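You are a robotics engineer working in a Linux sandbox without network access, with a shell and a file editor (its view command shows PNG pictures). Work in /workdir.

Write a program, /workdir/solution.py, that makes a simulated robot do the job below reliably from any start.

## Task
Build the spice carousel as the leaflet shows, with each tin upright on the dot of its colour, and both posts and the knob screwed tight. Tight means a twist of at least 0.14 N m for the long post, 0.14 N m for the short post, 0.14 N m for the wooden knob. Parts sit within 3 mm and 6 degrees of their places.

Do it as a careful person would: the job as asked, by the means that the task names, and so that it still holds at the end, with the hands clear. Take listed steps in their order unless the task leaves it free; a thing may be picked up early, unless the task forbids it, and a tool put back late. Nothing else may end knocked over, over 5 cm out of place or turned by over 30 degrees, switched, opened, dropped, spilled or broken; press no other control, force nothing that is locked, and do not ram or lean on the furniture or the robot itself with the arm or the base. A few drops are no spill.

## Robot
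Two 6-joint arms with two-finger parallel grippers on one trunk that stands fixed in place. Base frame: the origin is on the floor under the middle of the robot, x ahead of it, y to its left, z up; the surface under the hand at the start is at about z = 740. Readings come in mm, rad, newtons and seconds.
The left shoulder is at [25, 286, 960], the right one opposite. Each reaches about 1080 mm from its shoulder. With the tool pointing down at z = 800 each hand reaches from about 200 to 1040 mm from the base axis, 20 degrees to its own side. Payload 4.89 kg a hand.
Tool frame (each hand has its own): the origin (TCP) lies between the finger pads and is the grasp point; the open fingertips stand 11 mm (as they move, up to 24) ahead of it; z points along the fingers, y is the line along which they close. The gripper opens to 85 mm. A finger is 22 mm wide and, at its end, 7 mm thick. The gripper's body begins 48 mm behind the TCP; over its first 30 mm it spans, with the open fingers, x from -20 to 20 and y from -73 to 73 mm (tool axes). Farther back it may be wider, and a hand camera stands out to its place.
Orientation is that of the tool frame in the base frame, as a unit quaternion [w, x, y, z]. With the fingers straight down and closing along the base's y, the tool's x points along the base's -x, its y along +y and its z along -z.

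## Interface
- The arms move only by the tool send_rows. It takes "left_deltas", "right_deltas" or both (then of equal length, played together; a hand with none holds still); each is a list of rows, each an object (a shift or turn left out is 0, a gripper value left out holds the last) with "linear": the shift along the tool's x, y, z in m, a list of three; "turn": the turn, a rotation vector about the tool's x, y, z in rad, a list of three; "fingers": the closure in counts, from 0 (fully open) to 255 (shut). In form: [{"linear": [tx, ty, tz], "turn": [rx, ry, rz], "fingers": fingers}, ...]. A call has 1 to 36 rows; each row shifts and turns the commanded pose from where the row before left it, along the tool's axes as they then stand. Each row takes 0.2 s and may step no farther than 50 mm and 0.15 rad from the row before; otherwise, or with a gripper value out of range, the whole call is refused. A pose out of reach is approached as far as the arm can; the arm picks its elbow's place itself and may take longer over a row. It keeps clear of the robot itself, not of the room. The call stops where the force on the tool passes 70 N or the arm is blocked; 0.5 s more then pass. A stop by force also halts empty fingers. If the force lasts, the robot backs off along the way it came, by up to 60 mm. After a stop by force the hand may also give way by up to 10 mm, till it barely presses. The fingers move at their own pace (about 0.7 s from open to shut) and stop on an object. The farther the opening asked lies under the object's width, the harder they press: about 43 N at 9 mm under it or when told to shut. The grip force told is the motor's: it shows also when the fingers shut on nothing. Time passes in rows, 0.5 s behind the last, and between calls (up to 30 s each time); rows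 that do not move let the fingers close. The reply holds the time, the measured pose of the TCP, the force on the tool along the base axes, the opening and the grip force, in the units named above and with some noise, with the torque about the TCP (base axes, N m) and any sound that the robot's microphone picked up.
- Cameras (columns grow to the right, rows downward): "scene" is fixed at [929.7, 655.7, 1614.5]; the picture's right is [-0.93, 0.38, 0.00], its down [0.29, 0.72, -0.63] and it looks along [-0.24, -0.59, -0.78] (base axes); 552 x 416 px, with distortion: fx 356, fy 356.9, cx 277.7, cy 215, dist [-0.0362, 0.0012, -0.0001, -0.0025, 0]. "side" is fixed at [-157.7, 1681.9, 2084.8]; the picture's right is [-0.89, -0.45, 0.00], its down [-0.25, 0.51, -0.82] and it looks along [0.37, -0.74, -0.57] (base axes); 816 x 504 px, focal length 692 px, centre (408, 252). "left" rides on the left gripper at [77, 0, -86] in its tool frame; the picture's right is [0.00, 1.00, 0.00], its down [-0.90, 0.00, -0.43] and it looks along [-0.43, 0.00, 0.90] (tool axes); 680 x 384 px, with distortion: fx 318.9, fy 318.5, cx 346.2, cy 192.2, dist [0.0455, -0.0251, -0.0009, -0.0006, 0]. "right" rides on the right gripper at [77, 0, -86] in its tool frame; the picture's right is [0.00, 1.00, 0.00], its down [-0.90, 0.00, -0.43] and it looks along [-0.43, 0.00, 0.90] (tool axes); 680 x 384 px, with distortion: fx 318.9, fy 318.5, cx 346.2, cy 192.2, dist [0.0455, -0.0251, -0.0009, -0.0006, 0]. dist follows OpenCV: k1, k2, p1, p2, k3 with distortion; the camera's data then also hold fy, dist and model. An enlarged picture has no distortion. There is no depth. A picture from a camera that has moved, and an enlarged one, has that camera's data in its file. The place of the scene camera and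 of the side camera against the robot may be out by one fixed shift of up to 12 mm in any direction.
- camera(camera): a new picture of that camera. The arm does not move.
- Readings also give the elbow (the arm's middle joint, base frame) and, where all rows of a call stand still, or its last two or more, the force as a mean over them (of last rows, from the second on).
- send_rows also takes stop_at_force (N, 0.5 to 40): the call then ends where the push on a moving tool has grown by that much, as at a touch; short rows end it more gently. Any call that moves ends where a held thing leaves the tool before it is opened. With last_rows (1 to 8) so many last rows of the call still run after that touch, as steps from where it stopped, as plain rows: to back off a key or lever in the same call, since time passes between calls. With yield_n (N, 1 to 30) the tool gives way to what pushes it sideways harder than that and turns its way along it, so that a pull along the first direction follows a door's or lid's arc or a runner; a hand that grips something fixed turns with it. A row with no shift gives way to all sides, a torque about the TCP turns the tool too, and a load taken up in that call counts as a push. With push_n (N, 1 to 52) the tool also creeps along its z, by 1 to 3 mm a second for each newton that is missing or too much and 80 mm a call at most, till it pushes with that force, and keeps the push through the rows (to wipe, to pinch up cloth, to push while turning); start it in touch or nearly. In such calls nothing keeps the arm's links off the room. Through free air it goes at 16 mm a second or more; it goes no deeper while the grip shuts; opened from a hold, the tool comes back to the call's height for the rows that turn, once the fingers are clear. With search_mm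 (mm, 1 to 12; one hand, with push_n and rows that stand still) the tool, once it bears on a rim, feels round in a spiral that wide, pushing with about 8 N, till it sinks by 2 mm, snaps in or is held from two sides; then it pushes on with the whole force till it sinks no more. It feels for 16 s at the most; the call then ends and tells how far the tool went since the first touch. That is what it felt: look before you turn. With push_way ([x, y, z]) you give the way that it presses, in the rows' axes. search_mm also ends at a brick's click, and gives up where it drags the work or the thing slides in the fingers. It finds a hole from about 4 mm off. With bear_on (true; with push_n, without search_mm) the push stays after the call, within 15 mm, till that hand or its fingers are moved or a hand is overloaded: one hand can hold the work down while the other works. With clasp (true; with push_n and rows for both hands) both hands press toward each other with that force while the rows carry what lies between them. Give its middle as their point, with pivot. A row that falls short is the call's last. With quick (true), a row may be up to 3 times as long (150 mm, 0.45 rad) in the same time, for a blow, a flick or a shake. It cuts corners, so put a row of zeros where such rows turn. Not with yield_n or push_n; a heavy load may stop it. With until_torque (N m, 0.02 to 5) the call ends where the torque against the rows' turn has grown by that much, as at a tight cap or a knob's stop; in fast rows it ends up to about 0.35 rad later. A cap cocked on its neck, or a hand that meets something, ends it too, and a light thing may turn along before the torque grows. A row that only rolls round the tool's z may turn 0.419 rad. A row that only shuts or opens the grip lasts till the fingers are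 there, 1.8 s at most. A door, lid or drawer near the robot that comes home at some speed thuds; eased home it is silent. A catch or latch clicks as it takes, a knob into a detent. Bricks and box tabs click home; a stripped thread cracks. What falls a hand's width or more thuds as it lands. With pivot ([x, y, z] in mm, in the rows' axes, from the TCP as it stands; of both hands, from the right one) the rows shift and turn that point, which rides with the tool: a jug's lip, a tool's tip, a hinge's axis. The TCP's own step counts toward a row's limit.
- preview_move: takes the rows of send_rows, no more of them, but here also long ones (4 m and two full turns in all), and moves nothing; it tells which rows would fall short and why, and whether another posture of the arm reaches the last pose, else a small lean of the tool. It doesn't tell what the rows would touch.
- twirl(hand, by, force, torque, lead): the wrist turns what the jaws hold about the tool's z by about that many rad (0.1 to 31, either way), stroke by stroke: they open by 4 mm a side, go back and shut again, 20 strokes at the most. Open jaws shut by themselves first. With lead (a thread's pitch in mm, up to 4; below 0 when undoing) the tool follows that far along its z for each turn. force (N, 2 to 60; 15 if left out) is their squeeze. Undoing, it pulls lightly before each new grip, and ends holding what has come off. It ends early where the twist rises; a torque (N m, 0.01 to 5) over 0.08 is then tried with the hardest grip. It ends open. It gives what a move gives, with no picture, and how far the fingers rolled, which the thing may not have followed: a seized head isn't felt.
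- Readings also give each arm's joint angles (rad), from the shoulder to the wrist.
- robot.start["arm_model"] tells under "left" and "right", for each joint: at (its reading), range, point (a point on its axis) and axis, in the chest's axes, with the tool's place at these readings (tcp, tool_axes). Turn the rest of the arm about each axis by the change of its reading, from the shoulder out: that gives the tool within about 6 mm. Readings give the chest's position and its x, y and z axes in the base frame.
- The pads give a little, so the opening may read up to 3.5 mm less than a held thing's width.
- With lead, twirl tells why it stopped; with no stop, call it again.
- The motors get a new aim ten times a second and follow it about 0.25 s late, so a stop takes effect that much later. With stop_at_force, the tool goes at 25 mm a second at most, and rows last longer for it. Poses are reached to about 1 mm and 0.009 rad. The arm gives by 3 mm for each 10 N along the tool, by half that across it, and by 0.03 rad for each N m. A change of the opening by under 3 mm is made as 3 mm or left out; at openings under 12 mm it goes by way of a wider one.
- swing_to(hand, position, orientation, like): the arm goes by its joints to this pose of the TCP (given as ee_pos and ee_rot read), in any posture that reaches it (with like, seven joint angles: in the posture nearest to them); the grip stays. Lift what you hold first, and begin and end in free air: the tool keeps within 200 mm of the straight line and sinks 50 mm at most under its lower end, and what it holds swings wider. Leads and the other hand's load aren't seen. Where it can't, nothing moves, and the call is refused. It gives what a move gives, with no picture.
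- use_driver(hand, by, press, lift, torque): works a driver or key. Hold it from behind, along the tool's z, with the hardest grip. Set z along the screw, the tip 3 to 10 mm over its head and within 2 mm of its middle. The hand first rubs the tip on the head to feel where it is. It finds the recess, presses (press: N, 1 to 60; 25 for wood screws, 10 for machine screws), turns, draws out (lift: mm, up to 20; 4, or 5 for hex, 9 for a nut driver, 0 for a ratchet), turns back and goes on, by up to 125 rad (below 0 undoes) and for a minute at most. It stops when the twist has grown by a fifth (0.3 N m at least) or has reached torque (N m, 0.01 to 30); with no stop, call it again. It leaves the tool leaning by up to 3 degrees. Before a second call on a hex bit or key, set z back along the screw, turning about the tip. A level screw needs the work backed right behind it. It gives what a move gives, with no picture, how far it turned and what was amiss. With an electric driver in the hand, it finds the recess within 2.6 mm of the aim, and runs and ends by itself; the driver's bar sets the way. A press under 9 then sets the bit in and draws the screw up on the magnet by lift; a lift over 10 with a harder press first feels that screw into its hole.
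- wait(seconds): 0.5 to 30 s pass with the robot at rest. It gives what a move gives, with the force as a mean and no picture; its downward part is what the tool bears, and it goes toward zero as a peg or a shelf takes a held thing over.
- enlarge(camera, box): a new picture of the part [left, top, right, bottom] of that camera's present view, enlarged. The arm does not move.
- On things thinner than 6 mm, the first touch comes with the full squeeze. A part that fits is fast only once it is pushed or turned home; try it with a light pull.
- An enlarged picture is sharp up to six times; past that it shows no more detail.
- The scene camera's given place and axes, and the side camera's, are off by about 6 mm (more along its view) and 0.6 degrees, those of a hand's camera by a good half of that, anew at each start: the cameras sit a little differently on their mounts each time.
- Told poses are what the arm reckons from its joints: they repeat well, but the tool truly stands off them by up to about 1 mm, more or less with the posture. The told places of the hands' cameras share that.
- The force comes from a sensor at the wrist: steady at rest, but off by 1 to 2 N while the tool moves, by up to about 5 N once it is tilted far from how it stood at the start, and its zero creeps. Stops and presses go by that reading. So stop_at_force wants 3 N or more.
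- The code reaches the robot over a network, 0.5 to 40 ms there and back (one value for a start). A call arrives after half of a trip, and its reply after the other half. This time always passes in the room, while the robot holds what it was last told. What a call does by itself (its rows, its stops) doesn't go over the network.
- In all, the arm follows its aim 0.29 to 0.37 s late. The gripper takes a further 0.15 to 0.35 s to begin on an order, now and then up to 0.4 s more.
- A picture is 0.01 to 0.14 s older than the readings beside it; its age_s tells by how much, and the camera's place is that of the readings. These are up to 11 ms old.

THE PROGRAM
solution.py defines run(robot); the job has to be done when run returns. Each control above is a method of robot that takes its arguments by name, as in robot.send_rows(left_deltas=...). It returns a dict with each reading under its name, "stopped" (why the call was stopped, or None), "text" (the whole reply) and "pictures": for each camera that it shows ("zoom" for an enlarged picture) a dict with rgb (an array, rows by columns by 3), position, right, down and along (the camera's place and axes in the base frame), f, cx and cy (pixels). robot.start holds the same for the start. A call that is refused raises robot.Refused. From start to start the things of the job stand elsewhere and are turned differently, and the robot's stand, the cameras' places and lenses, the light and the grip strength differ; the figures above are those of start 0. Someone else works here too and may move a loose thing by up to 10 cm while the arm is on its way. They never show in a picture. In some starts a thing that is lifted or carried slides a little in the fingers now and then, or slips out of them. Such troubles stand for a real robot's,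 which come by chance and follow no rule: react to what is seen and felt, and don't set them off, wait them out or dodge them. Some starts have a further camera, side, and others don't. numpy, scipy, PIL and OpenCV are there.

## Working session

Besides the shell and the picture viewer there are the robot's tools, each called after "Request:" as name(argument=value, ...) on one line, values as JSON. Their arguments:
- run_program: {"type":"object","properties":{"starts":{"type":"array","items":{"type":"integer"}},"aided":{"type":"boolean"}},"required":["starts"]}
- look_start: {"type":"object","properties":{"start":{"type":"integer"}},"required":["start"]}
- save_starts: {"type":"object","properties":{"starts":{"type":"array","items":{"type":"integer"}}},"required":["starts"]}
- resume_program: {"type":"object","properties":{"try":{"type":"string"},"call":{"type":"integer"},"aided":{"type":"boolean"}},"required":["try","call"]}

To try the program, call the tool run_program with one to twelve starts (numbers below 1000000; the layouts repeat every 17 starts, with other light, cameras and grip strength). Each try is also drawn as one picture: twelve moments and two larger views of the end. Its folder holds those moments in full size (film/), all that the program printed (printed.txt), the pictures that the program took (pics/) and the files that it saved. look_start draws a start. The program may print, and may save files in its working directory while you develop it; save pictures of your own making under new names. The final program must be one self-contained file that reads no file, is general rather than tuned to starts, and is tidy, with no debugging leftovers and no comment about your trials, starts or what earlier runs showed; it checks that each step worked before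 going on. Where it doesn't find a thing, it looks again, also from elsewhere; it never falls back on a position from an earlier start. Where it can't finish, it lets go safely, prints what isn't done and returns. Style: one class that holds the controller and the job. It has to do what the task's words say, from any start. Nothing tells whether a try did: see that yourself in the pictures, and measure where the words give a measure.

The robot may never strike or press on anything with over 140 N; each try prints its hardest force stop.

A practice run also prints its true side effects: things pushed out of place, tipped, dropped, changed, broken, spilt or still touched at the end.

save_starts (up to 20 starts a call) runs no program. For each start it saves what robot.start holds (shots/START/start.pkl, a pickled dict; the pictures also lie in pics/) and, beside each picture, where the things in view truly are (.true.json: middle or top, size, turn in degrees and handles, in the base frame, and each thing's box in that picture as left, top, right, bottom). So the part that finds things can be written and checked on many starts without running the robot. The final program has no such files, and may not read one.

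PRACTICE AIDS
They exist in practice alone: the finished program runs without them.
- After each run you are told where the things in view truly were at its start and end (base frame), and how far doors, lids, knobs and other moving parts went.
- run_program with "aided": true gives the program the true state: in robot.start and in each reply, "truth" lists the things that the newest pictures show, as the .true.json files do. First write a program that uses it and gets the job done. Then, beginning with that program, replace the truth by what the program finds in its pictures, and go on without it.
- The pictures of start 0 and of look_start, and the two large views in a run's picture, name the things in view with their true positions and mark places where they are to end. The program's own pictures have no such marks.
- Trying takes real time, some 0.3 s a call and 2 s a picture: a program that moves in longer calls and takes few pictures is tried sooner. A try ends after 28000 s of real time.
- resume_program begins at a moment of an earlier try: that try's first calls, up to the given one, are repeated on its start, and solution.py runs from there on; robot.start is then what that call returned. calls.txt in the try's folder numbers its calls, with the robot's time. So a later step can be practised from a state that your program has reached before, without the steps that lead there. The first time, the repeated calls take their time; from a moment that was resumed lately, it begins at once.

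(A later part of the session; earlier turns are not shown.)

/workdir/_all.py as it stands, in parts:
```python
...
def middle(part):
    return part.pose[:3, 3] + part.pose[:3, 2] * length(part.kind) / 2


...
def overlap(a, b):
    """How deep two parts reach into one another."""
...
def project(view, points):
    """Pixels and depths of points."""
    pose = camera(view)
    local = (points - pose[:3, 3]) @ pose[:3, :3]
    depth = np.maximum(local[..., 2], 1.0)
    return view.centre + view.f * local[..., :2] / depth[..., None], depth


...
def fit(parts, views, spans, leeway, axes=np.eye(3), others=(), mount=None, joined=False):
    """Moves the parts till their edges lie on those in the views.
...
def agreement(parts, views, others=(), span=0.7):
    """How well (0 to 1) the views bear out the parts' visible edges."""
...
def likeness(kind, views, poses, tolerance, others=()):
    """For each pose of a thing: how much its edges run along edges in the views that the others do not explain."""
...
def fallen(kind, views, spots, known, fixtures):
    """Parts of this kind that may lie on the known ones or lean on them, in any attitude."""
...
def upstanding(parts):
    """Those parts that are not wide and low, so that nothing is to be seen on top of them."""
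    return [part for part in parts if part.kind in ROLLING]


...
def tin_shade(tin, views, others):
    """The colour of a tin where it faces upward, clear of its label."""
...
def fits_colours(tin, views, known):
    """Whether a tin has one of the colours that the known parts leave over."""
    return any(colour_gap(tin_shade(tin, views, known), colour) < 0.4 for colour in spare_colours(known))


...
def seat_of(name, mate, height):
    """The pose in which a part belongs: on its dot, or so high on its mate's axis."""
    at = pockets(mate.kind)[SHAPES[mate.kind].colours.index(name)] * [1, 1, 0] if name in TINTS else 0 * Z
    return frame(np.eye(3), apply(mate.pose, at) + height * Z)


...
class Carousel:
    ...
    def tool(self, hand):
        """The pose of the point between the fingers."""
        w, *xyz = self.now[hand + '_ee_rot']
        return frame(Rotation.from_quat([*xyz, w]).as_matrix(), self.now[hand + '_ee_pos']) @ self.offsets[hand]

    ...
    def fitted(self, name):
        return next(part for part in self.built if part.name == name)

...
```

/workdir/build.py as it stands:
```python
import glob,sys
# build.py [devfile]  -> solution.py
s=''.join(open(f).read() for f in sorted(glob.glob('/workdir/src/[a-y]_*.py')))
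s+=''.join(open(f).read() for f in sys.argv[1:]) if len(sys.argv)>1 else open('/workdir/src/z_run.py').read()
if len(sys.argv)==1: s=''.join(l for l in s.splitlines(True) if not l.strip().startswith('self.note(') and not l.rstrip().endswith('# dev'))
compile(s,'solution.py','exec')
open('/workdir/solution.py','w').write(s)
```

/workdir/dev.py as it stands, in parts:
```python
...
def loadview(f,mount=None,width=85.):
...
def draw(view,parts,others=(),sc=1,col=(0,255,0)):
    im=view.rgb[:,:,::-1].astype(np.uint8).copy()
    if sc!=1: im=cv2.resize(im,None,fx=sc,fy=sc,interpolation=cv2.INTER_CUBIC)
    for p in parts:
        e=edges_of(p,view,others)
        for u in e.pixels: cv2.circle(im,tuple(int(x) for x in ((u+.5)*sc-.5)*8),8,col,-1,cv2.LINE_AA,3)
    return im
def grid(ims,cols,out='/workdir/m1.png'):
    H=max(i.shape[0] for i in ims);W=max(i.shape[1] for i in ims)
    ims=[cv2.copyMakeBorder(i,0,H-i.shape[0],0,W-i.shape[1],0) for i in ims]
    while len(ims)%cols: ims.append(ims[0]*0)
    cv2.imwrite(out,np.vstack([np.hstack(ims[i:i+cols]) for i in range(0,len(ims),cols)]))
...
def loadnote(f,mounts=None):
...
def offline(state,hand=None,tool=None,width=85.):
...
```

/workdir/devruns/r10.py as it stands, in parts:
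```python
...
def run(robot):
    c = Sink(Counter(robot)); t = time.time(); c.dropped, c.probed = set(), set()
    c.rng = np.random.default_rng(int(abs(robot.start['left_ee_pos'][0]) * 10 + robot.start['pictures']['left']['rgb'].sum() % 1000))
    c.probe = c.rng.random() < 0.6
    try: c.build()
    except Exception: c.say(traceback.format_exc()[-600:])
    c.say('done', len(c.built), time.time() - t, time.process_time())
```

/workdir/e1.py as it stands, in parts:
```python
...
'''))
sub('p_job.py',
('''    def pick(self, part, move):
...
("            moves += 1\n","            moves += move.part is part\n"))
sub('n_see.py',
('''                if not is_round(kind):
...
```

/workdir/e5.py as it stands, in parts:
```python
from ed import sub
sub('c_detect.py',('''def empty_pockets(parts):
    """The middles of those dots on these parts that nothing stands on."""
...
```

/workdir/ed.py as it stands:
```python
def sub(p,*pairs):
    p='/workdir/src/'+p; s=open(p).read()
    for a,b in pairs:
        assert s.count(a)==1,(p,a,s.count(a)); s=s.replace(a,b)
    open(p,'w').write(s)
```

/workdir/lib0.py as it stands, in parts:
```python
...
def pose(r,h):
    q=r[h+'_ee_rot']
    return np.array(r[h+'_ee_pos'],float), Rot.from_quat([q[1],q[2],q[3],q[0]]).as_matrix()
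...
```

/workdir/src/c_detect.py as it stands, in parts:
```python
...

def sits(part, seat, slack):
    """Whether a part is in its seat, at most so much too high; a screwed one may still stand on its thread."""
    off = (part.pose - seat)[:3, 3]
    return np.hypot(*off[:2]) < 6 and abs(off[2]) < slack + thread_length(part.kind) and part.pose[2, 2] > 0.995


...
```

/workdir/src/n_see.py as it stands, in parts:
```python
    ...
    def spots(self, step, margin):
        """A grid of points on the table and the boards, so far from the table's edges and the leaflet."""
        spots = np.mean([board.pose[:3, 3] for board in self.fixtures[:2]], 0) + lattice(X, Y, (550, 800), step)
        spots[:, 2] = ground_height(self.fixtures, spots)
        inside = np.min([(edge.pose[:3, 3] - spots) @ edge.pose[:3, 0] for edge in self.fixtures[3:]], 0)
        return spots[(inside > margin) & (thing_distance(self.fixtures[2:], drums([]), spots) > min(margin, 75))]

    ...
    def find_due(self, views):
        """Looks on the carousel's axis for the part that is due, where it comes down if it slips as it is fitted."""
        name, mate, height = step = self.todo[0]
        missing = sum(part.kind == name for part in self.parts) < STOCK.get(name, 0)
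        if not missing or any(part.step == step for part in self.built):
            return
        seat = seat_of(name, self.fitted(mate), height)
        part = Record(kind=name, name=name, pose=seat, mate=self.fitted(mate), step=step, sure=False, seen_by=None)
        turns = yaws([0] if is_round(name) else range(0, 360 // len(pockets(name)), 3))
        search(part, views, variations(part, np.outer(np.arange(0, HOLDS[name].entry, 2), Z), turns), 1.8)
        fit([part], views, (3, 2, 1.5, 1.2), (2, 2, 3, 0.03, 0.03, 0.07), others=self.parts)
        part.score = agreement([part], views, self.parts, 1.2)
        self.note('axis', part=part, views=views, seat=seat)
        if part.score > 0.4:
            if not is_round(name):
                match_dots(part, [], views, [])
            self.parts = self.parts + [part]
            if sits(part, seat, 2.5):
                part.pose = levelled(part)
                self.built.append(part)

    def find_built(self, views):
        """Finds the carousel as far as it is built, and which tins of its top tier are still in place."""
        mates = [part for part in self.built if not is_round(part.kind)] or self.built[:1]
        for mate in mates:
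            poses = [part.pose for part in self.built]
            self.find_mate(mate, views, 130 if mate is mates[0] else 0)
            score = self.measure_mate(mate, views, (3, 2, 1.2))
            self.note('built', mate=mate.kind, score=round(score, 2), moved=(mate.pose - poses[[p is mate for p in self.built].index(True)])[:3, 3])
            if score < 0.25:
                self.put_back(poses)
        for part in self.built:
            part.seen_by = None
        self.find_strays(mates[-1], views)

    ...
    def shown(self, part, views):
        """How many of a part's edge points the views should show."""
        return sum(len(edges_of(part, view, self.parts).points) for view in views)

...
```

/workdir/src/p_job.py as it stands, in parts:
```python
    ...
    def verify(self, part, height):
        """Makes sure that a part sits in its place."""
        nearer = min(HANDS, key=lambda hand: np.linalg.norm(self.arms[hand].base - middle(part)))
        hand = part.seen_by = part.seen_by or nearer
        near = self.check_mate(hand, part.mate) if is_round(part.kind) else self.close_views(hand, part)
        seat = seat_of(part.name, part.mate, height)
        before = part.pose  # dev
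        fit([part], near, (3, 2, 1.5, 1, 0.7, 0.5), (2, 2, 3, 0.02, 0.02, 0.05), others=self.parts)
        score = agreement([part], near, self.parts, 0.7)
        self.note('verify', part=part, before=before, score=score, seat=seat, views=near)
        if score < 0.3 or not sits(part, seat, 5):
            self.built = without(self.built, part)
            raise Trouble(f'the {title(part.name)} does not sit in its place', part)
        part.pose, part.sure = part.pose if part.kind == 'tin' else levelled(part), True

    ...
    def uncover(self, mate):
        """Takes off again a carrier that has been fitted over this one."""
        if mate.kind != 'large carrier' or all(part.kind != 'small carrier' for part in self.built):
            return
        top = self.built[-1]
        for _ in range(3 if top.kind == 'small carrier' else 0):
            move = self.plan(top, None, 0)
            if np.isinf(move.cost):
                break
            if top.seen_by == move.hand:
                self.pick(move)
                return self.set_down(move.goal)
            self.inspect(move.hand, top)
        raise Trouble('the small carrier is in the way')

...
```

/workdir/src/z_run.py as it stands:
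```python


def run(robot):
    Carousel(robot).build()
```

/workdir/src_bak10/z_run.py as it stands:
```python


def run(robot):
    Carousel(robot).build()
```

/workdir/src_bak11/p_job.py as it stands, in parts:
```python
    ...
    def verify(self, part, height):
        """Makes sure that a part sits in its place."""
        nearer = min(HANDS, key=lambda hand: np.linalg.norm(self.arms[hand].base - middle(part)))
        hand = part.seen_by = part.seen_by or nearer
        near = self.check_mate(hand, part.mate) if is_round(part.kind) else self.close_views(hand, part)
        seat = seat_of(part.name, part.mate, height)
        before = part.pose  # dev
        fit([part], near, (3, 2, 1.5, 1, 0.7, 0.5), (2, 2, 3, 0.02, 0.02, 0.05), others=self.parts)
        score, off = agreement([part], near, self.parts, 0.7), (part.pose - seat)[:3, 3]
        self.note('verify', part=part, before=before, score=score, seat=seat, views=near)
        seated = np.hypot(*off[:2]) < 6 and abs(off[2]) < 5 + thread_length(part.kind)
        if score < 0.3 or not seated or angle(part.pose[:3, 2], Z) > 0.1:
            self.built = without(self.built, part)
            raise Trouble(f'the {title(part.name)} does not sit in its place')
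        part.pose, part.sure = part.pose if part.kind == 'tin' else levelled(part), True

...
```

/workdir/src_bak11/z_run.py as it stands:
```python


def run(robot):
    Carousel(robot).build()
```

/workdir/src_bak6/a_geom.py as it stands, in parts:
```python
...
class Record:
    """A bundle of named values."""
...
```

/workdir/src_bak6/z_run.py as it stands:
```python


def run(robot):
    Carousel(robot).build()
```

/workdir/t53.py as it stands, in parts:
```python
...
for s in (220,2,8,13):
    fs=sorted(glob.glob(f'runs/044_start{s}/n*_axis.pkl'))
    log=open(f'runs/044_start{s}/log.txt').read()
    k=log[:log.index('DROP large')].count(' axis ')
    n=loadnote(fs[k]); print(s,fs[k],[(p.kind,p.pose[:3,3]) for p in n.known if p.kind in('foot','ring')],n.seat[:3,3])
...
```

```bash
cd /workdir && cat > t54.py <<'E'
from dev import *
for s in (220,2,8,13):
    fs=sorted(glob.glob(f'runs/044_start{s}/n*_axis.pkl'))
    log=open(f'runs/044_start{s}/log.txt').read()
    k=log[:log.index('DROP large')].count(' axis ')
    for due in (True,False):
      for j in (k,k+1):
        if j>=len(fs): continue
        c=offline(f'runs/044_start{s}/state_1.pkl'); n=loadnote(fs[j],c.mounts)
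        c.note=lambda what,**d:print('  ',what,{a:b for a,b in d.items() if a in('score','moved','mate')}, (round(d['part'].score,2),(d['part'].pose-d['seat'])[:3,3]) if what=='axis' else '') if what!='seated' else 0
        c.parts=[p for p in c.parts if p.kind!='large carrier']
        print(s,j,due)
        if due: c.find_due(n.views)
        c.find_built(n.views)
E
export OMP_NUM_THREADS=1 OPENBLAS_NUM_THREADS=1; python t54.py
```

```text
220 4 True
   axis {} (0.79, array([0.42, 0.11, 1.65]))
   built {'mate': 'large carrier', 'score': 0.79, 'moved': array([0.01, 0.04, 0.03])} 
220 5 True
   axis {} (0.77, array([0.36, 0.05, 1.73]))
   built {'mate': 'large carrier', 'score': 0.77, 'moved': array([0.02, 0.02, 0.01])} 
220 4 False
   built {'mate': 'foot', 'score': 0.19, 'moved': array([-18.96,   9.58,   0.01])} 
220 5 False
   built {'mate': 'foot', 'score': 0.16, 'moved': array([ 14.57, -50.21,  -1.33])} 
2 3 True
   axis {} (0.75, array([-0.13, -0.19,  1.99]))
   built {'mate': 'large carrier', 'score': 0.75, 'moved': array([ 0.03, -0.02, -0.  ])} 
2 3 False
   built {'mate': 'foot', 'score': 0.16, 'moved': array([-20.78,  -4.92,   0.27])} 
8 1 True
   axis {} (0.73, array([0.43, 0.43, 1.74]))
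   built {'mate': 'large carrier', 'score': 0.73, 'moved': array([-0.06,  0.05,  0.02])} 
8 2 True
   axis {} (0.71, array([0.31, 0.31, 2.04]))
   built {'mate': 'large carrier', 'score': 0.71, 'moved': array([0.02, 0.04, 0.03])} 
8 1 False
   built {'mate': 'foot', 'score': 0.13, 'moved': array([-49.55, -25.45,  -0.1 ])} 
8 2 False
   built {'mate': 'foot', 'score': 0.11, 'moved': array([-35.43,  40.19,   1.09])} 
13 3 True
   axis {} (0.78, array([ 0.09, -0.15,  0.13]))
   built {'mate': 'large carrier', 'score': 0.77, 'moved': array([-0.  , -0.01, -0.01])} 
13 4 True
   axis {} (0.8, array([-0.07, -0.36,  0.31]))
   built {'mate': 'large carrier', 'score': 0.8, 'moved': array([ 0.01,  0.01, -0.03])} 
13 3 False
   built {'mate': 'foot', 'score': 0.18, 'moved': array([-20.36,  -9.71,   0.37])} 
13 4 False
   built {'mate': 'foot', 'score': 0.13, 'moved': array([-44.62, -20.48,   0.62])} 
```

```bash
cd /workdir && python - <<'E'
from ed import sub
sub('c_detect.py',('''def sits(part, seat, slack):
    """Whether a part is in its seat, at most so much too high; a screwed one may still stand on its thread."""''','''def sits(part, seat):
    """Whether a part is in its seat, as far as a camera can tell; a screwed one may still stand on its thread."""'''),('< slack + thread','< 5 + thread'))
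sub('n_see.py',('sits(part, seat, 2.5)','sits(part, seat)'),('if score < 0.25:\n                self.put_back','if score < 0.3:\n                self.put_back'))
sub('p_job.py',('sits(part, seat, 5)','sits(part, seat)'))
E
sed -i 's/c.probe = c.rng.random() < 0.6/c.probe = c.rng.random() < 0.4/' devruns/r10.py
python build.py && python lint.py; python build.py devruns/base.py devruns/r10.py
```

```text
shadow .Carousel.tour aside
shadow .Carousel.find_lid aside
shadow .Carousel.layings aside
```

Request:
run_program(starts=[220,2,8,13], aided=false)

```text
start 220: the program ran to its end; ended at 5152 s after 2840 calls; force stops 0; side effects: none; picture: runs/045_start220/film.png
truly, at the start (base frame, mm): carousel foot middle [595.0, 50.0, 775.0], turned 52.0 degrees; bearing ring middle [788.0, 45.0, 746.0], turned 97.0 degrees; red spice tin middle [378.0, -274.0, 775.0], turned -149.0 degrees; yellow spice tin middle [531.0, -116.0, 784.0], turned 92.0 degrees; green spice tin middle [706.0, -119.0, 784.0], turned -90.0 degrees; blue spice tin middle [346.0, -162.0, 775.0], turned 39.0 degrees; orange spice tin middle [551.0, -448.0, 762.0], turned 177.0 degrees; purple spice tin middle [706.0, -193.0, 784.0], turned -90.0 degrees; white spice tin middle [806.0, -439.0, 762.0], turned -176.0 degrees; large carrier middle [819.0, 452.0, 762.0], turned -167.0 degrees; bearing ring middle [614.0, 485.0, 755.0], turned 170.0 degrees; pink spice tin middle [632.0, -267.0, 784.0], turned -90.0 degrees; teal spice tin middle [632.0, -119.0, 784.0], turned -90.0 degrees; brown spice tin middle [558.0, -292.0, 784.0], turned 13.0 degrees; grey spice tin middle [632.0, -193.0, 784.0], turned -90.0 degrees; beige spice tin middle [628.0, -438.0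, 762.0], turned 178.0 degrees
truly, at the end (base frame, mm): carousel foot middle [595.0, 50.0, 775.0], turned 52.0 degrees; bearing ring middle [595.0, 50.0, 764.0], turned 87.0 degrees; red spice tin middle [632.0, 116.0, 809.0], turned -141.0 degrees; yellow spice tin middle [566.0, 120.0, 809.0], turned -160.0 degrees; green spice tin middle [523.0, 69.0, 809.0], turned -118.0 degrees; blue spice tin middle [535.0, 7.0, 809.0], turned 16.0 degrees; orange spice tin middle [590.0, -25.0, 809.0], turned 12.0 degrees; purple spice tin middle [651.0, 1.0, 809.0], turned 127.0 degrees; white spice tin middle [669.0, 62.0, 809.0], turned 112.0 degrees; large carrier middle [595.0, 50.0, 783.0], turned 151.0 degrees; bearing ring middle [595.0, 50.0, 886.0], turned 129.0 degrees; pink spice tin middle [547.0, 74.0, 931.0], turned 62.0 degrees; teal spice tin middle [557.0, 11.0, 931.0], turned -45.0 degrees; brown spice tin middle [620.0, 2.0, 931.0], turned 111.0 degrees; grey spice tin middle [649.0, 60.0, 931.0], turned -152.0 degrees; beige spice tin middle [602.0, 105.0, 931.0], turned -121.0 degrees
Setback with the ring: dropped on purpose.
Setback with the large carrier: dropped on purpose.
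Setback with the long post: dropped on purpose.
The long post is tight at 0.20 N m.
Setback with the white tin: dropped on purpose.
Setback with the purple tin: dropped on purpose.
Setback with the orange tin: dropped on purpose.
Setback with the blue tin: dropped on purpose.
Setback with the ring: dropped on purpose.
Setback with the small carrier: dropped on purpose.
Setback with the short post: dropped on purpose.
The short post is tight at 0.20 N m.
Setback with the pink tin: dropped on purpose.
Setback with the knob: dropped on purpose.
The knob is tight at 0.20 N m.
The carousel is built, and both posts and the knob are tight.

start 2: the program ran to its end; ended at 4790 s after 2733 calls; force stops 0; side effects: none; picture: runs/045_start2/film.png
truly, at the start (base frame, mm): carousel foot middle [756.0, 120.0, 775.0], turned -105.0 degrees; bearing ring middle [874.0, 282.0, 755.0], turned 176.0 degrees; red spice tin middle [692.0, -270.0, 784.0], turned 16.0 degrees; yellow spice tin middle [708.0, -69.0, 784.0], turned -90.0 degrees; green spice tin middle [856.0, -69.0, 784.0], turned -90.0 degrees; blue spice tin middle [589.0, -135.0, 775.0], turned 24.0 degrees; orange spice tin middle [856.0, -217.0, 784.0], turned -90.0 degrees; purple spice tin middle [856.0, -143.0, 784.0], turned -90.0 degrees; white spice tin middle [751.0, -395.0, 762.0], turned -3.0 degrees; large carrier middle [965.0, 471.0, 762.0], turned 169.0 degrees; bearing ring middle [633.0, 536.0, 752.0], turned -158.0 degrees; pink spice tin middle [782.0, -217.0, 784.0], turned -90.0 degrees; teal spice tin middle [782.0, -69.0, 784.0], turned -90.0 degrees; brown spice tin middle [550.0, -283.0, 775.0], turned 56.0 degrees; grey spice tin middle [782.0, -143.0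, 784.0], turned -90.0 degrees; beige spice tin middle [875.0, -300.0, 784.0], turned 141.0 degrees
truly, at the end (base frame, mm): carousel foot middle [756.0, 120.0, 775.0], turned -105.0 degrees; bearing ring middle [756.0, 120.0, 764.0], turned 164.0 degrees; red spice tin middle [805.0, 178.0, 809.0], turned -3.0 degrees; yellow spice tin middle [740.0, 194.0, 809.0], turned -1.0 degrees; green spice tin middle [689.0, 152.0, 809.0], turned -171.0 degrees; blue spice tin middle [688.0, 87.0, 809.0], turned -16.0 degrees; orange spice tin middle [739.0, 48.0, 809.0], turned -28.0 degrees; purple spice tin middle [802.0, 61.0, 809.0], turned -55.0 degrees; white spice tin middle [832.0, 118.0, 809.0], turned 126.0 degrees; large carrier middle [756.0, 120.0, 783.0], turned 141.0 degrees; bearing ring middle [755.0, 120.0, 886.0], turned 175.0 degrees; pink spice tin middle [703.0, 136.0, 931.0], turned -117.0 degrees; teal spice tin middle [725.0, 75.0, 931.0], turned -71.0 degrees; brown spice tin middle [789.0, 76.0, 931.0], turned 27.0 degrees; grey spice tin middle [806.0, 138.0, 931.0], turned -150.0 degrees; beige spice tin middle [755.0, 175.0, 931.0], turned -148.0 degrees
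Setback with the ring: dropped on purpose.
Setback with the large carrier: the large carrier has slipped out of the fingers.
Setback with the large carrier: dropped on purpose.
Setback with the long post: dropped on purpose.
The long post is tight at 0.21 N m.
Setback with the green tin: the right hand did not arrive: stopped in row 7 (right hand): the held thing left the tool; the commanded pose is now the measured one.
Setback with the yellow tin: dropped on purpose.
Setback with the ring: dropped on purpose.
Setback with the small carrier: dropped on purpose.
Setback with the short post: dropped on purpose.
The short post is tight at 0.20 N m.
Setback with the brown tin: dropped on purpose.
Setback with the brown tin: the brown tin is not in sight.
Setback with the knob: dropped on purpose.
The knob is tight at 0.20 N m.
The carousel is built, and both posts and the knob are tight.

start 8: the program ran to its end; ended at 3821 s after 2080 calls; force stops 0; side effects: none; picture: runs/045_start8/film.png
truly, at the start (base frame, mm): carousel foot middle [570.0, 9.0, 775.0], turned -137.0 degrees; bearing ring middle [674.0, 214.0, 755.0], turned -22.0 degrees; red spice tin middle [414.0, -253.0, 762.0], turned 89.0 degrees; yellow spice tin middle [508.0, -169.0, 784.0], turned -90.0 degrees; green spice tin middle [656.0, -169.0, 784.0], turned -90.0 degrees; blue spice tin middle [310.0, -254.0, 775.0], turned 95.0 degrees; orange spice tin middle [763.0, -251.0, 784.0], turned -94.0 degrees; purple spice tin middle [692.0, -235.0, 784.0], turned 178.0 degrees; white spice tin middle [582.0, -391.0, 784.0], turned -90.0 degrees; large carrier middle [686.0, 378.0, 762.0], turned -90.0 degrees; bearing ring middle [382.0, 219.0, 746.0], turned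 -42.0 degrees; pink spice tin middle [582.0, -317.0, 784.0], turned -90.0 degrees; teal spice tin middle [586.0, -146.0, 784.0], turned -91.0 degrees; brown spice tin middle [513.0, -361.0, 784.0], turned -18.0 degrees; grey spice tin middle [582.0, -243.0, 784.0], turned -90.0 degrees; beige spice tin middle [666.0, -417.0, 784.0], turned 148.0 degrees
truly, at the end (base frame, mm): carousel foot middle [570.0, 9.0, 775.0], turned -137.0 degrees; bearing ring middle [570.0, 9.0, 764.0], turned -35.0 degrees; red spice tin middle [512.0, 56.0, 809.0], turned 153.0 degrees; yellow spice tin middle [498.0, -8.0, 809.0], turned -135.0 degrees; green spice tin middle [538.0, -58.0, 809.0], turned -81.0 degrees; blue spice tin middle [602.0, -58.0, 809.0], turned 155.0 degrees; orange spice tin middle [644.0, -7.0, 809.0], turned -150.0 degrees; purple spice tin middle [629.0, 56.0, 809.0], turned -154.0 degrees; white spice tin middle [571.0, 84.0, 809.0], turned 7.0 degrees; large carrier middle [570.0, 9.0, 783.0], turned -128.0 degrees; bearing ring middle [570.0, 9.0, 886.0], turned -63.0 degrees; pink spice tin middle [582.0, -317.0, 784.0], turned -90.0 degrees; teal spice tin middle [586.0, -146.0, 784.0], turned -91.0 degrees; brown spice tin middle [595.0, -40.0, 929.0], turned 94.0 degrees; grey spice tin middle [627.0, 15.0, 928.0], turned -158.0 degrees; beige spice tin middle [587.0, 54.0, 936.0], turned -141.0 degrees
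Setback with the ring: dropped on purpose.
Setback with the large carrier: dropped on purpose.
Setback with the long post: dropped on purpose.
The long post is tight at 0.21 N m.
Setback with the white tin: dropped on purpose.
Setback with the orange tin: dropped on purpose.
Setback with the red tin: the right hand has no clear way.
Setback with the ring: dropped on purpose.
Setback with the small carrier: dropped on purpose.
Setback with the short post: dropped on purpose.
The short post is tight at 0.21 N m.
Setback with the brown tin: dropped on purpose.
Setback with the brown tin: the brown tin is not in sight.
Setback with the brown tin: the brown tin is not in sight.
Setback with the brown tin: the brown tin is not in sight.
Setback with the beige tin: the beige tin is not in sight.
Setback with the beige tin: the beige tin is not in sight.
Setback with the beige tin: the beige tin is not in sight.
Stopped: the beige tin is not in sight. Not done: beige tin, brown tin, teal tin, pink tin, knob

start 13: the program ran to its end; ended at 3455 s after 1847 calls; force stops 0; side effects: none; picture: runs/045_start13/film.png
truly, at the start (base frame, mm): carousel foot middle [616.0, 142.0, 775.0], turned -85.0 degrees; bearing ring middle [679.0, 305.0, 755.0], turned 105.0 degrees; red spice tin middle [346.0, -99.0, 775.0], turned -26.0 degrees; yellow spice tin middle [508.0, -69.0, 784.0], turned -90.0 degrees; green spice tin middle [656.0, -69.0, 784.0], turned -90.0 degrees; blue spice tin middle [488.0, -171.0, 784.0], turned -64.0 degrees; orange spice tin middle [656.0, -217.0, 784.0], turned -90.0 degrees; purple spice tin middle [721.0, -143.0, 784.0], turned 97.0 degrees; white spice tin middle [582.0, -291.0, 784.0], turned -90.0 degrees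; large carrier middle [686.0, 478.0, 762.0], turned -90.0 degrees; bearing ring middle [486.0, 529.0, 755.0], turned 145.0 degrees; pink spice tin middle [582.0, -217.0, 784.0], turned -90.0 degrees; teal spice tin middle [581.0, -56.0, 784.0], turned -28.0 degrees; brown spice tin middle [381.0, -257.0, 775.0], turned 165.0 degrees; grey spice tin middle [582.0, -143.0, 784.0], turned -90.0 degrees; beige spice tin middle [656.0, -291.0, 784.0], turned -90.0 degrees
truly, at the end (base frame, mm): carousel foot middle [616.0, 142.0, 775.0], turned -85.0 degrees; bearing ring middle [616.0, 142.0, 764.0], turned 85.0 degrees; red spice tin middle [559.0, 191.0, 809.0], turned 46.0 degrees; yellow spice tin middle [543.0, 128.0, 809.0], turned -90.0 degrees; green spice tin middle [582.0, 76.0, 809.0], turned -36.0 degrees; blue spice tin middle [646.0, 73.0, 809.0], turned -128.0 degrees; orange spice tin middle [689.0, 123.0, 809.0], turned -99.0 degrees; purple spice tin middle [677.0, 187.0, 809.0], turned 124.0 degrees; white spice tin middle [618.0, 217.0, 809.0], turned -94.0 degrees; large carrier middle [616.0, 142.0, 783.0], turned -131.0 degrees; bearing ring middle [616.0, 142.0, 886.0], turned 74.0 degrees; pink spice tin middle [565.0, 160.0, 931.0], turned -63.0 degrees; teal spice tin middle [583.0, 100.0, 931.0], turned 26.0 degrees; brown spice tin middle [648.0, 98.0, 931.0], turned -105.0 degrees; grey spice tin middle [669.0, 159.0, 931.0], turned -142.0 degrees; beige spice tin middle [618.0, 196.0, 931.0], turned -20.0 degrees
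Setback with the ring: dropped on purpose.
Setback with the large carrier: dropped on purpose.
Setback with the long post: dropped on purpose.
The long post is tight at 0.21 N m.
Setback with the ring: dropped on purpose.
Setback with the small carrier: dropped on purpose.
Setback with the short post: dropped on purpose.
The short post is tight at 0.21 N m.
Setback with the brown tin: dropped on purpose.
Setback with the knob: dropped on purpose.
The knob is tight at 0.20 N m.
The carousel is built, and both posts and the knob are tight.
```

```bash
cd /workdir && python build.py; grep -h " axis\|ABSENT" runs/045_*/log.txt | grep -A1 ABSENT | grep axis | awk '{print $4,$5,$6,$7}' | tr '\n' ';'; echo; grep -h " axis" runs/045_*/log.txt | cut -d']' -f2- | sort | awk '{printf "%s;",$0}' | sed 's/ axis //g; s/score //g; s/  */ /g' | cut -c1-2600; echo; awk '/DROP brown/{p=1} p' runs/045_start8/log.txt | cut -c1-220 | head -30; grep -B12 "DROP brown" runs/045_start8/log.txt | cut -c1-200
```

```text
ring score 0.09 off;large carrier score 0.06;long post score 0.10;ring score 0.21 off;small carrier score 0.17;short post score 0.22;knob score 0.17 off;ring score 0.09 off;large carrier score 0.06;long post score 0.10;ring score 0.15 off;small carrier score 0.14;short post score 0.16;knob score 0.00 off;
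 knob 0.00 off [0. 0. 6.] tilt 0.0; knob 0.17 off [-0.45 -0.53 -0.51] tilt 0.1; knob 0.52 off [-0.21 -0.21 6.85] tilt 0.1; knob 0.58 off [-0.71 0.05 7.85] tilt 0.6; knob 0.69 off [ 0.77 -0.7 7.41] tilt 0.4; large carrier 0.06 off [ 1.07 0.37 35.66] tilt 0.9; large carrier 0.06 off [-0.51 0.46 38.29] tilt 1.3; large carrier 0.07 off [ 0.52 0.71 37.74] tilt 1.3; large carrier 0.72 off [-0.01 0.6 1.46] tilt 0.2; large carrier 0.74 off [-0.03 0.1 1.35] tilt 0.1; large carrier 0.76 off [-0.03 0.1 2.02] tilt 0.1; large carrier 0.80 off [ 0.27 -0.24 0.91] tilt 0.0; long post 0.10 off [1.23 1.43 0.18] tilt 1.4; long post 0.10 off [2.55 1.2 1.36] tilt 1.8; long post 0.55 off [ 0.06 -1.18 3.13] tilt 0.3; long post 0.57 off [ 0.09 -0.4 3.84] tilt 0.2; long post 0.57 off [-0.54 -0.58 4.04] tilt 0.2; long post 0.64 off [-0.31 -0.36 4.18] tilt 0.0; ring 0.09 off [ 0.48 0.27 24.62] tilt 0.0; ring 0.09 off [ 0.59 -0.99 36.12] tilt 0.1; ring 0.15 off [ 2.14 1.1 35.84] tilt 1.2; ring 0.21 off [ 0.06 1.37 24.29] tilt 0.9; ring 0.71 off [-0.5 0.36 1.36] tilt 1.7; ring 0.73 off [ 0.4 -0.68 -0.72] tilt 1.6; ring 0.78 off [-0.02 -0.49 1.41] tilt 2.2; ring 0.81 off [-0.24 -0.06 -0.4 ] tilt 0.9; ring 0.82 off [ 0.37 0.27 -0.5 ] tilt 0.5; ring 0.82 off [0.75 0.21 0.44] tilt 1.4; ring 0.83 off [-0.81 -0.53 -0.05] tilt 0.7; ring 0.83 off [0.08 0.61 0.77] tilt 1.4; short post 0.16 off [-1.22 -0.12 11.01] tilt 1.5; short post 0.22 off [ 1.21 -3.24 -0.65] tilt 2.0; short post 0.61 off [-0.39 0.42 3.6 ] tilt 0.9; short post 0.65 off [-0.39 0.58 3.06] tilt 0.1; short post 0.66 off [-0.8 -0.06 3.58] tilt 0.1; short post 0.67 off [-0.28 -0.46 3.46] tilt 0.2; small carrier 0.14 off [-0.35 -0.36 4.02] tilt 1.3; small carrier 0.17 off [ 0.83 0.23 36.09] tilt 2.2; small carrier 0.76 off [0.32 0.46 0.76] tilt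 0.2; small carrier 0.81 off [-0.72 -0.46 0.94] tilt 0.2; small carrier 0.82 off [ 0.07 -0.6 0.01] tilt 0.1; small carrier 0.83 off [0.11 0.66 0.26] tilt 0.2;

[1714 3130s] DROP brown from 23
[1714 3130s] trouble {'why': 'dropped on purpose'}
[1772 3211s] built {'mate': 'large carrier', 'score': 0.59, 'moved': array([ 1.12, -0.02, -1.19])}
[1772 3211s] built {'mate': 'small carrier', 'score': 0.52, 'moved': array([-0.71,  0.25,  0.89])}
[1772 3211s] seated {'scores': [('sma', 0.57, 587), ('bei', 0.26, 169), ('gre', 0.6, 163)]}
[1776 3250s] trouble {'why': 'the brown tin is not in sight'}
[1832 3328s] built {'mate': 'large carrier', 'score': 0.62, 'moved': array([ 0.91, -0.26, -1.26])}
[1832 3328s] built {'mate': 'small carrier', 'score': 0.57, 'moved': array([-0.75,  0.48,  1.28])}
[1832 3328s] seated {'scores': [('sma', 0.61, 555), ('bei', 0.32, 164), ('gre', 0.64, 160)]}
[1836 3365s] trouble {'why': 'the brown tin is not in sight'}
[1892 3442s] built {'mate': 'large carrier', 'score': 0.6, 'moved': array([ 0.66, -0.61, -1.27])}
[1892 3442s] built {'mate': 'small carrier', 'score': 0.53, 'moved': array([-1.04,  0.3 ,  1.11])}
[1892 3442s] seated {'scores': [('sma', 0.59, 590), ('bei', 0.25, 203), ('gre', 0.58, 233)]}
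[1896 3480s] trouble {'why': 'the brown tin is not in sight'}
[1952 3556s] built {'mate': 'large carrier', 'score': 0.59, 'moved': array([ 0.9 , -0.26, -0.82])}
[1952 3556s] built {'mate': 'small carrier', 'score': 0.52, 'moved': array([-1.17,  0.29,  0.79])}
[1952 3556s] seated {'scores': [('sma', 0.58, 586), ('bei', 0.24, 169), ('gre', 0.57, 162)]}
[1952 3556s]  found brown 0.88 [594. -39. 930.] 1.00;
[1956 3595s] trouble {'why': 'the beige tin is not in sight'}
[2012 3672s] built {'mate': 'large carrier', 'score': 0.62, 'moved': array([ 1.28, -0.43, -1.08])}
[2012 3672s] built {'mate': 'small carrier', 'score': 0.56, 'moved': array([-0.63,  0.64,  1.12])}
[2012 3672s] seated {'scores': [('sma', 0.55, 618), ('gre', 0.58, 164)]}
[2016 3704s] trouble {'why': 'the beige tin is not in sight'}
[2072 3780s] built {'mate': 'large carrier', 'score': 0.6, 'moved': array([ 0.86, -0.4 , -0.71])}
[2072 3780s] built {'mate': 'small carrier', 'score': 0.58, 'moved': array([-1.13,  0.47,  0.67])}
[2072 3780s] seated {'scores': [('sma', 0.56, 634), ('gre', 0.61, 238)]}
[2076 3818s] trouble {'why': 'the beige tin is not in sight'}
[2080 3821s] done 15 4059.5356810092926 696.31353536
[1672 3051s]  mate small carrier [0.16 0.52 1.22] yaw 0.1 score 0.63 at [569.73   9.95 893.36]
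[1677 3062s]  insert [ 0.11 -0.07 -1.67] F [-0.4, -0.3, 0.5] T [0.07, 0.01, 0.04] w 44.4 stopped in row 21 (right hand): the force on the tool changed by as much as was asked; the
[1686 3077s]  mate small carrier [-0.18 -0.19 -0.23] yaw -0.6 score 0.52 at [569.55   9.75 893.13]
[1686 3077s]  verify grey moved [-1.6 -0.5  0.6] 1.7deg off seat [ 0.72  0.32 -1.71] tilt 1.7 score 0.60
[1686 3077s] saved 15
[1686 3077s] plan brown right (0, 43.8, 0.0) direct cost 2.7 open 62 room 25.0
[1694 3090s]  inspect brown [-0.1 -0.8 -0.4] 0.4deg score 0.55 at [ 513.06 -360.55  782.97] az 1.000
[1694 3090s] plan brown right (0, 43.8, 0.0) direct cost 2.7 open 62 room 25.0
[1698 3101s]  hover 0.65 [-0.1  0.7  0.2] 0.0deg
[1703 3111s]  closed w 44.0 grip 39 F [-0.7, -0.1, 0.5]
[1707 3121s]  load [ 1.1 -0.1 -1.6] 0.0deg s0.72 | [ 1.1 -0.1 -1.6] 0.0deg s0.72 |
[1708 3121s]  mate small carrier [-0.18  0.03 -0.01] yaw -0.4 score 0.59 at [569.37   9.79 893.12]
[1714 3130s] DROP brown from 23
```

View /workdir/runs/045_start8/film.png

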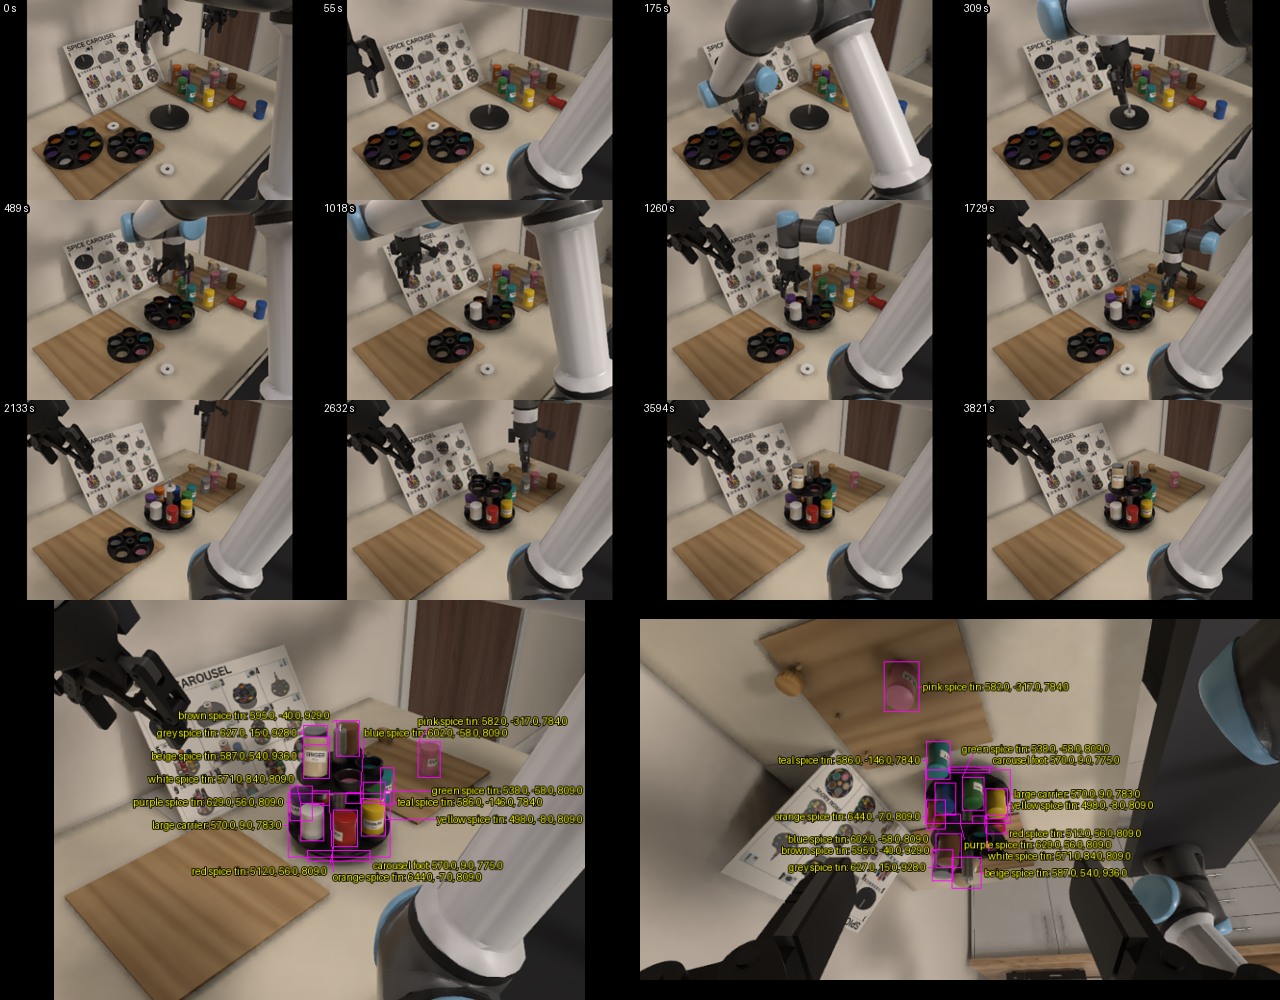

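```bash
cd /workdir && cat > t55.py <<'E'
from dev import *
import sys
def tourviews(d,c,c0,c1):
    calls=[l.split() for l in open(d+'/calls.txt')]; en=[x for x in calls if x[-1]=='enlarge']
    fs=sorted(glob.glob(d+'/pics/*_zoom.png'),key=lambda f:int(os.path.basename(f).split('_')[0]))
    vs=[loadview(f) for x,f in zip(en,fs) if c0<int(x[0])<=c1]
    ys=np.array([v.tool[1,3] for v in vs]); mid=ys.mean()
    k=min(range(7,12),key=lambda k:np.sum(ys[:k]>mid)+np.sum(ys[k:]<mid)+0.1*abs(k-9))
    for v,h in zip(vs,['right']*k+['left']*20): v.mount=c.mounts[h]
    return vs
if __name__=='__main__':
    d='runs/045_start8'; ims=[]
    c=offline(d+'/state_15.pkl'); vs=tourviews(d,c,1714,1772); c.parts=[p for p in c.parts if p.name!='brown']
    c.find_built(vs); top=c.fitted('small carrier')
    t=Record(kind='tin',name='brown',pose=seat_of('brown',top,4)); fit([t],vs,(4,2.5,2,1.5,1.2),(3,3,3,.07,.07,.07),others=c.parts)
    print('agree',agreement([t],vs,c.parts,1.2),'like',likeness('tin',vs,t.pose[None],1.5,upstanding(c.parts)+c.fixtures),'shown',c.shown(t,vs),'shade',tin_shade(t,vs,c.parts),fits_colours(t,vs,c.parts))
    t.score=1; print([ (p.name,round(overlap(t,p),1)) for p in c.parts if overlap(t,p)>0])
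    more=fallen('tin',vs,c.spots(6,3),c.parts,c.fixtures); print([(round(p.score,2),middle(p).round(),p.pose[2,2].round(2)) for p in more])
    for v in vs:
        u,z=project(v,middle(t))
        if z>0 and np.all((u>0)&(u<v.size)): ims.append(cv2.resize(draw(v,[t,c.fitted('beige')],c.parts),None,fx=.75,fy=.75))
    grid(ims,3)
E
export OMP_NUM_THREADS=1 OPENBLAS_NUM_THREADS=1; python t55.py
```

```text
agree 0.7647154434835447 like [0.09] shown 144 shade [0.59 0.44 0.35] True
[('small carrier', np.float64(10.2))]
[]
```

View /workdir/m1.png

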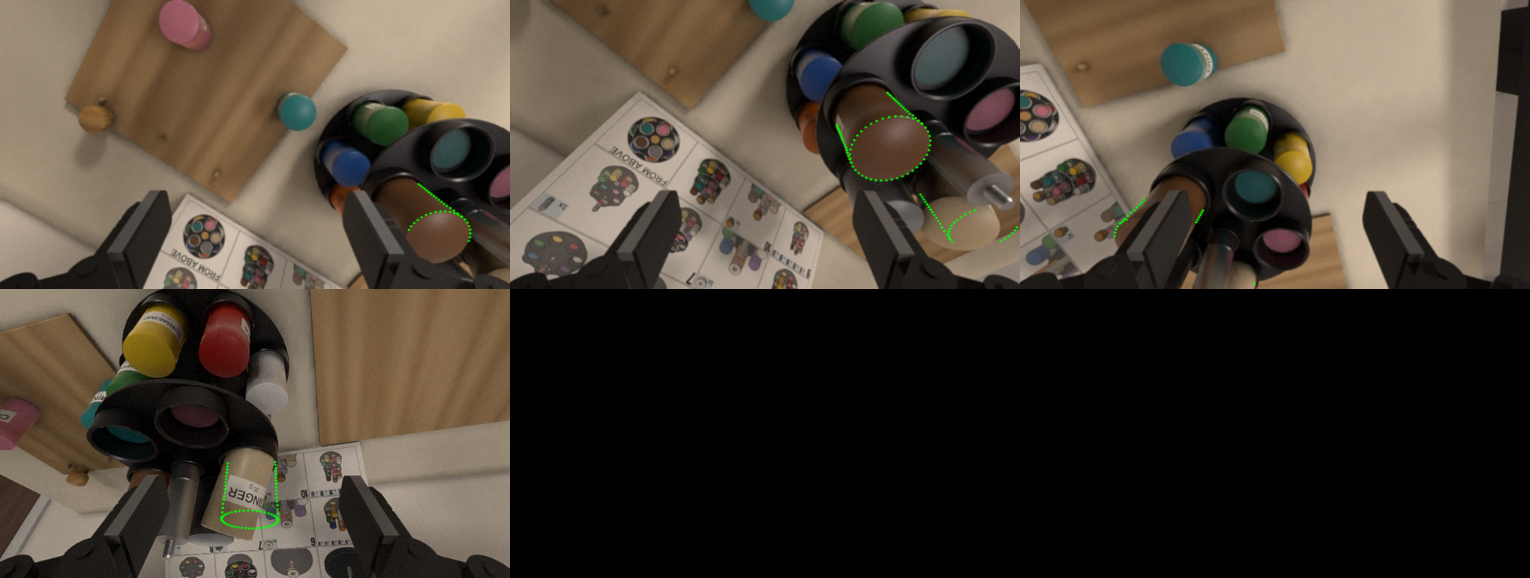

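```bash
cd /workdir && cat > t56.py <<'E'
import re,glob,numpy as np
rows=[]
for f in sorted(glob.glob('runs/0[34][5-9]_*/log.txt')+glob.glob('runs/045_*/log.txt')):
    L=open(f).read().splitlines()
    for i,l in enumerate(L):
        if 'seated' in l:
            kind='survey' if 'built' in L[i-1] or any('trouble' in x for x in L[max(i-2,0):i]) else 'check'
            for n,s,c in re.findall(r"\('(\w+)', ([\d.]+), (\d+)\)",l):
                if n not in('lar','sma','foo') and int(c)>60: rows.append((kind,float(s),int(c),n,f.split('/')[1],l.split(']')[0]))
rows=sorted(set(rows))
for k in('check','survey'):
    r=[x for x in rows if x[0]==k]; print(k,len(r),np.percentile([x[1] for x in r],[1,5,25,50,95]))
    print([x[1:5] for x in r if x[1]<0.45])
E
python t56.py; grep -n "def find_strays" -A14 src/n_see.py
```

```text
check 393 [0.1   0.496 0.61  0.68  0.79 ]
[(0.08, 217, 'red', '037_start12'), (0.09, 214, 'red', '036_start12'), (0.1, 138, 'red', '037_start15'), (0.1, 180, 'red', '037_start5'), (0.1, 181, 'red', '036_start5'), (0.12, 195, 'whi', '039_start188'), (0.12, 209, 'red', '039_start188'), (0.14, 163, 'red', '036_start1'), (0.15, 235, 'red', '037_start1'), (0.3, 234, 'blu', '035_start7'), (0.32, 256, 'bei', '045_start13'), (0.43, 237, 'yel', '037_start5'), (0.43, 418, 'blu', '037_start5'), (0.44, 255, 'red', '035_start7')]
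survey 377 [0.16  0.528 0.63  0.68  0.762]
[(0.11, 493, 'red', '035_start9'), (0.12, 517, 'red', '036_start15'), (0.13, 395, 'red', '035_start7'), (0.16, 507, 'red', '035_start12'), (0.16, 513, 'red', '035_start15'), (0.16, 518, 'red', '035_start6'), (0.24, 169, 'bei', '045_start8'), (0.25, 203, 'bei', '045_start8'), (0.26, 169, 'bei', '045_start8'), (0.32, 164, 'bei', '045_start8'), (0.36, 125, 'bei', '045_start13'), (0.4, 371, 'blu', '039_start188'), (0.4, 432, 'blu', '039_start188'), (0.43, 367, 'blu', '039_start188')]
210:    def find_strays(self, carrier, views):
211-        """The tins that have left their dots on a carrier."""
212-        group = self.group(carrier)
213-        self.note('seated', scores=[(tin.name[:3], round(agreement([tin], views, self.parts, 1.2), 2), self.shown(tin, views)) for tin in group])
214-        strays = [tin for tin in group[1:]
215-                  if self.shown(tin, views) > 60 and agreement([tin], views, self.parts, 1.2) < 0.25]
216-        if agreement(without(group, *strays), views, self.parts, 1.2) < 0.35:
217-            return []
218-        for tin in strays:
219-            self.reopen(tin)
220-        return strays
221-
222-    def shown(self, part, views):
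223-        """How many of a part's edge points the views should show."""
224-        return sum(len(edges_of(part, view, self.parts).points) for view in views)
```

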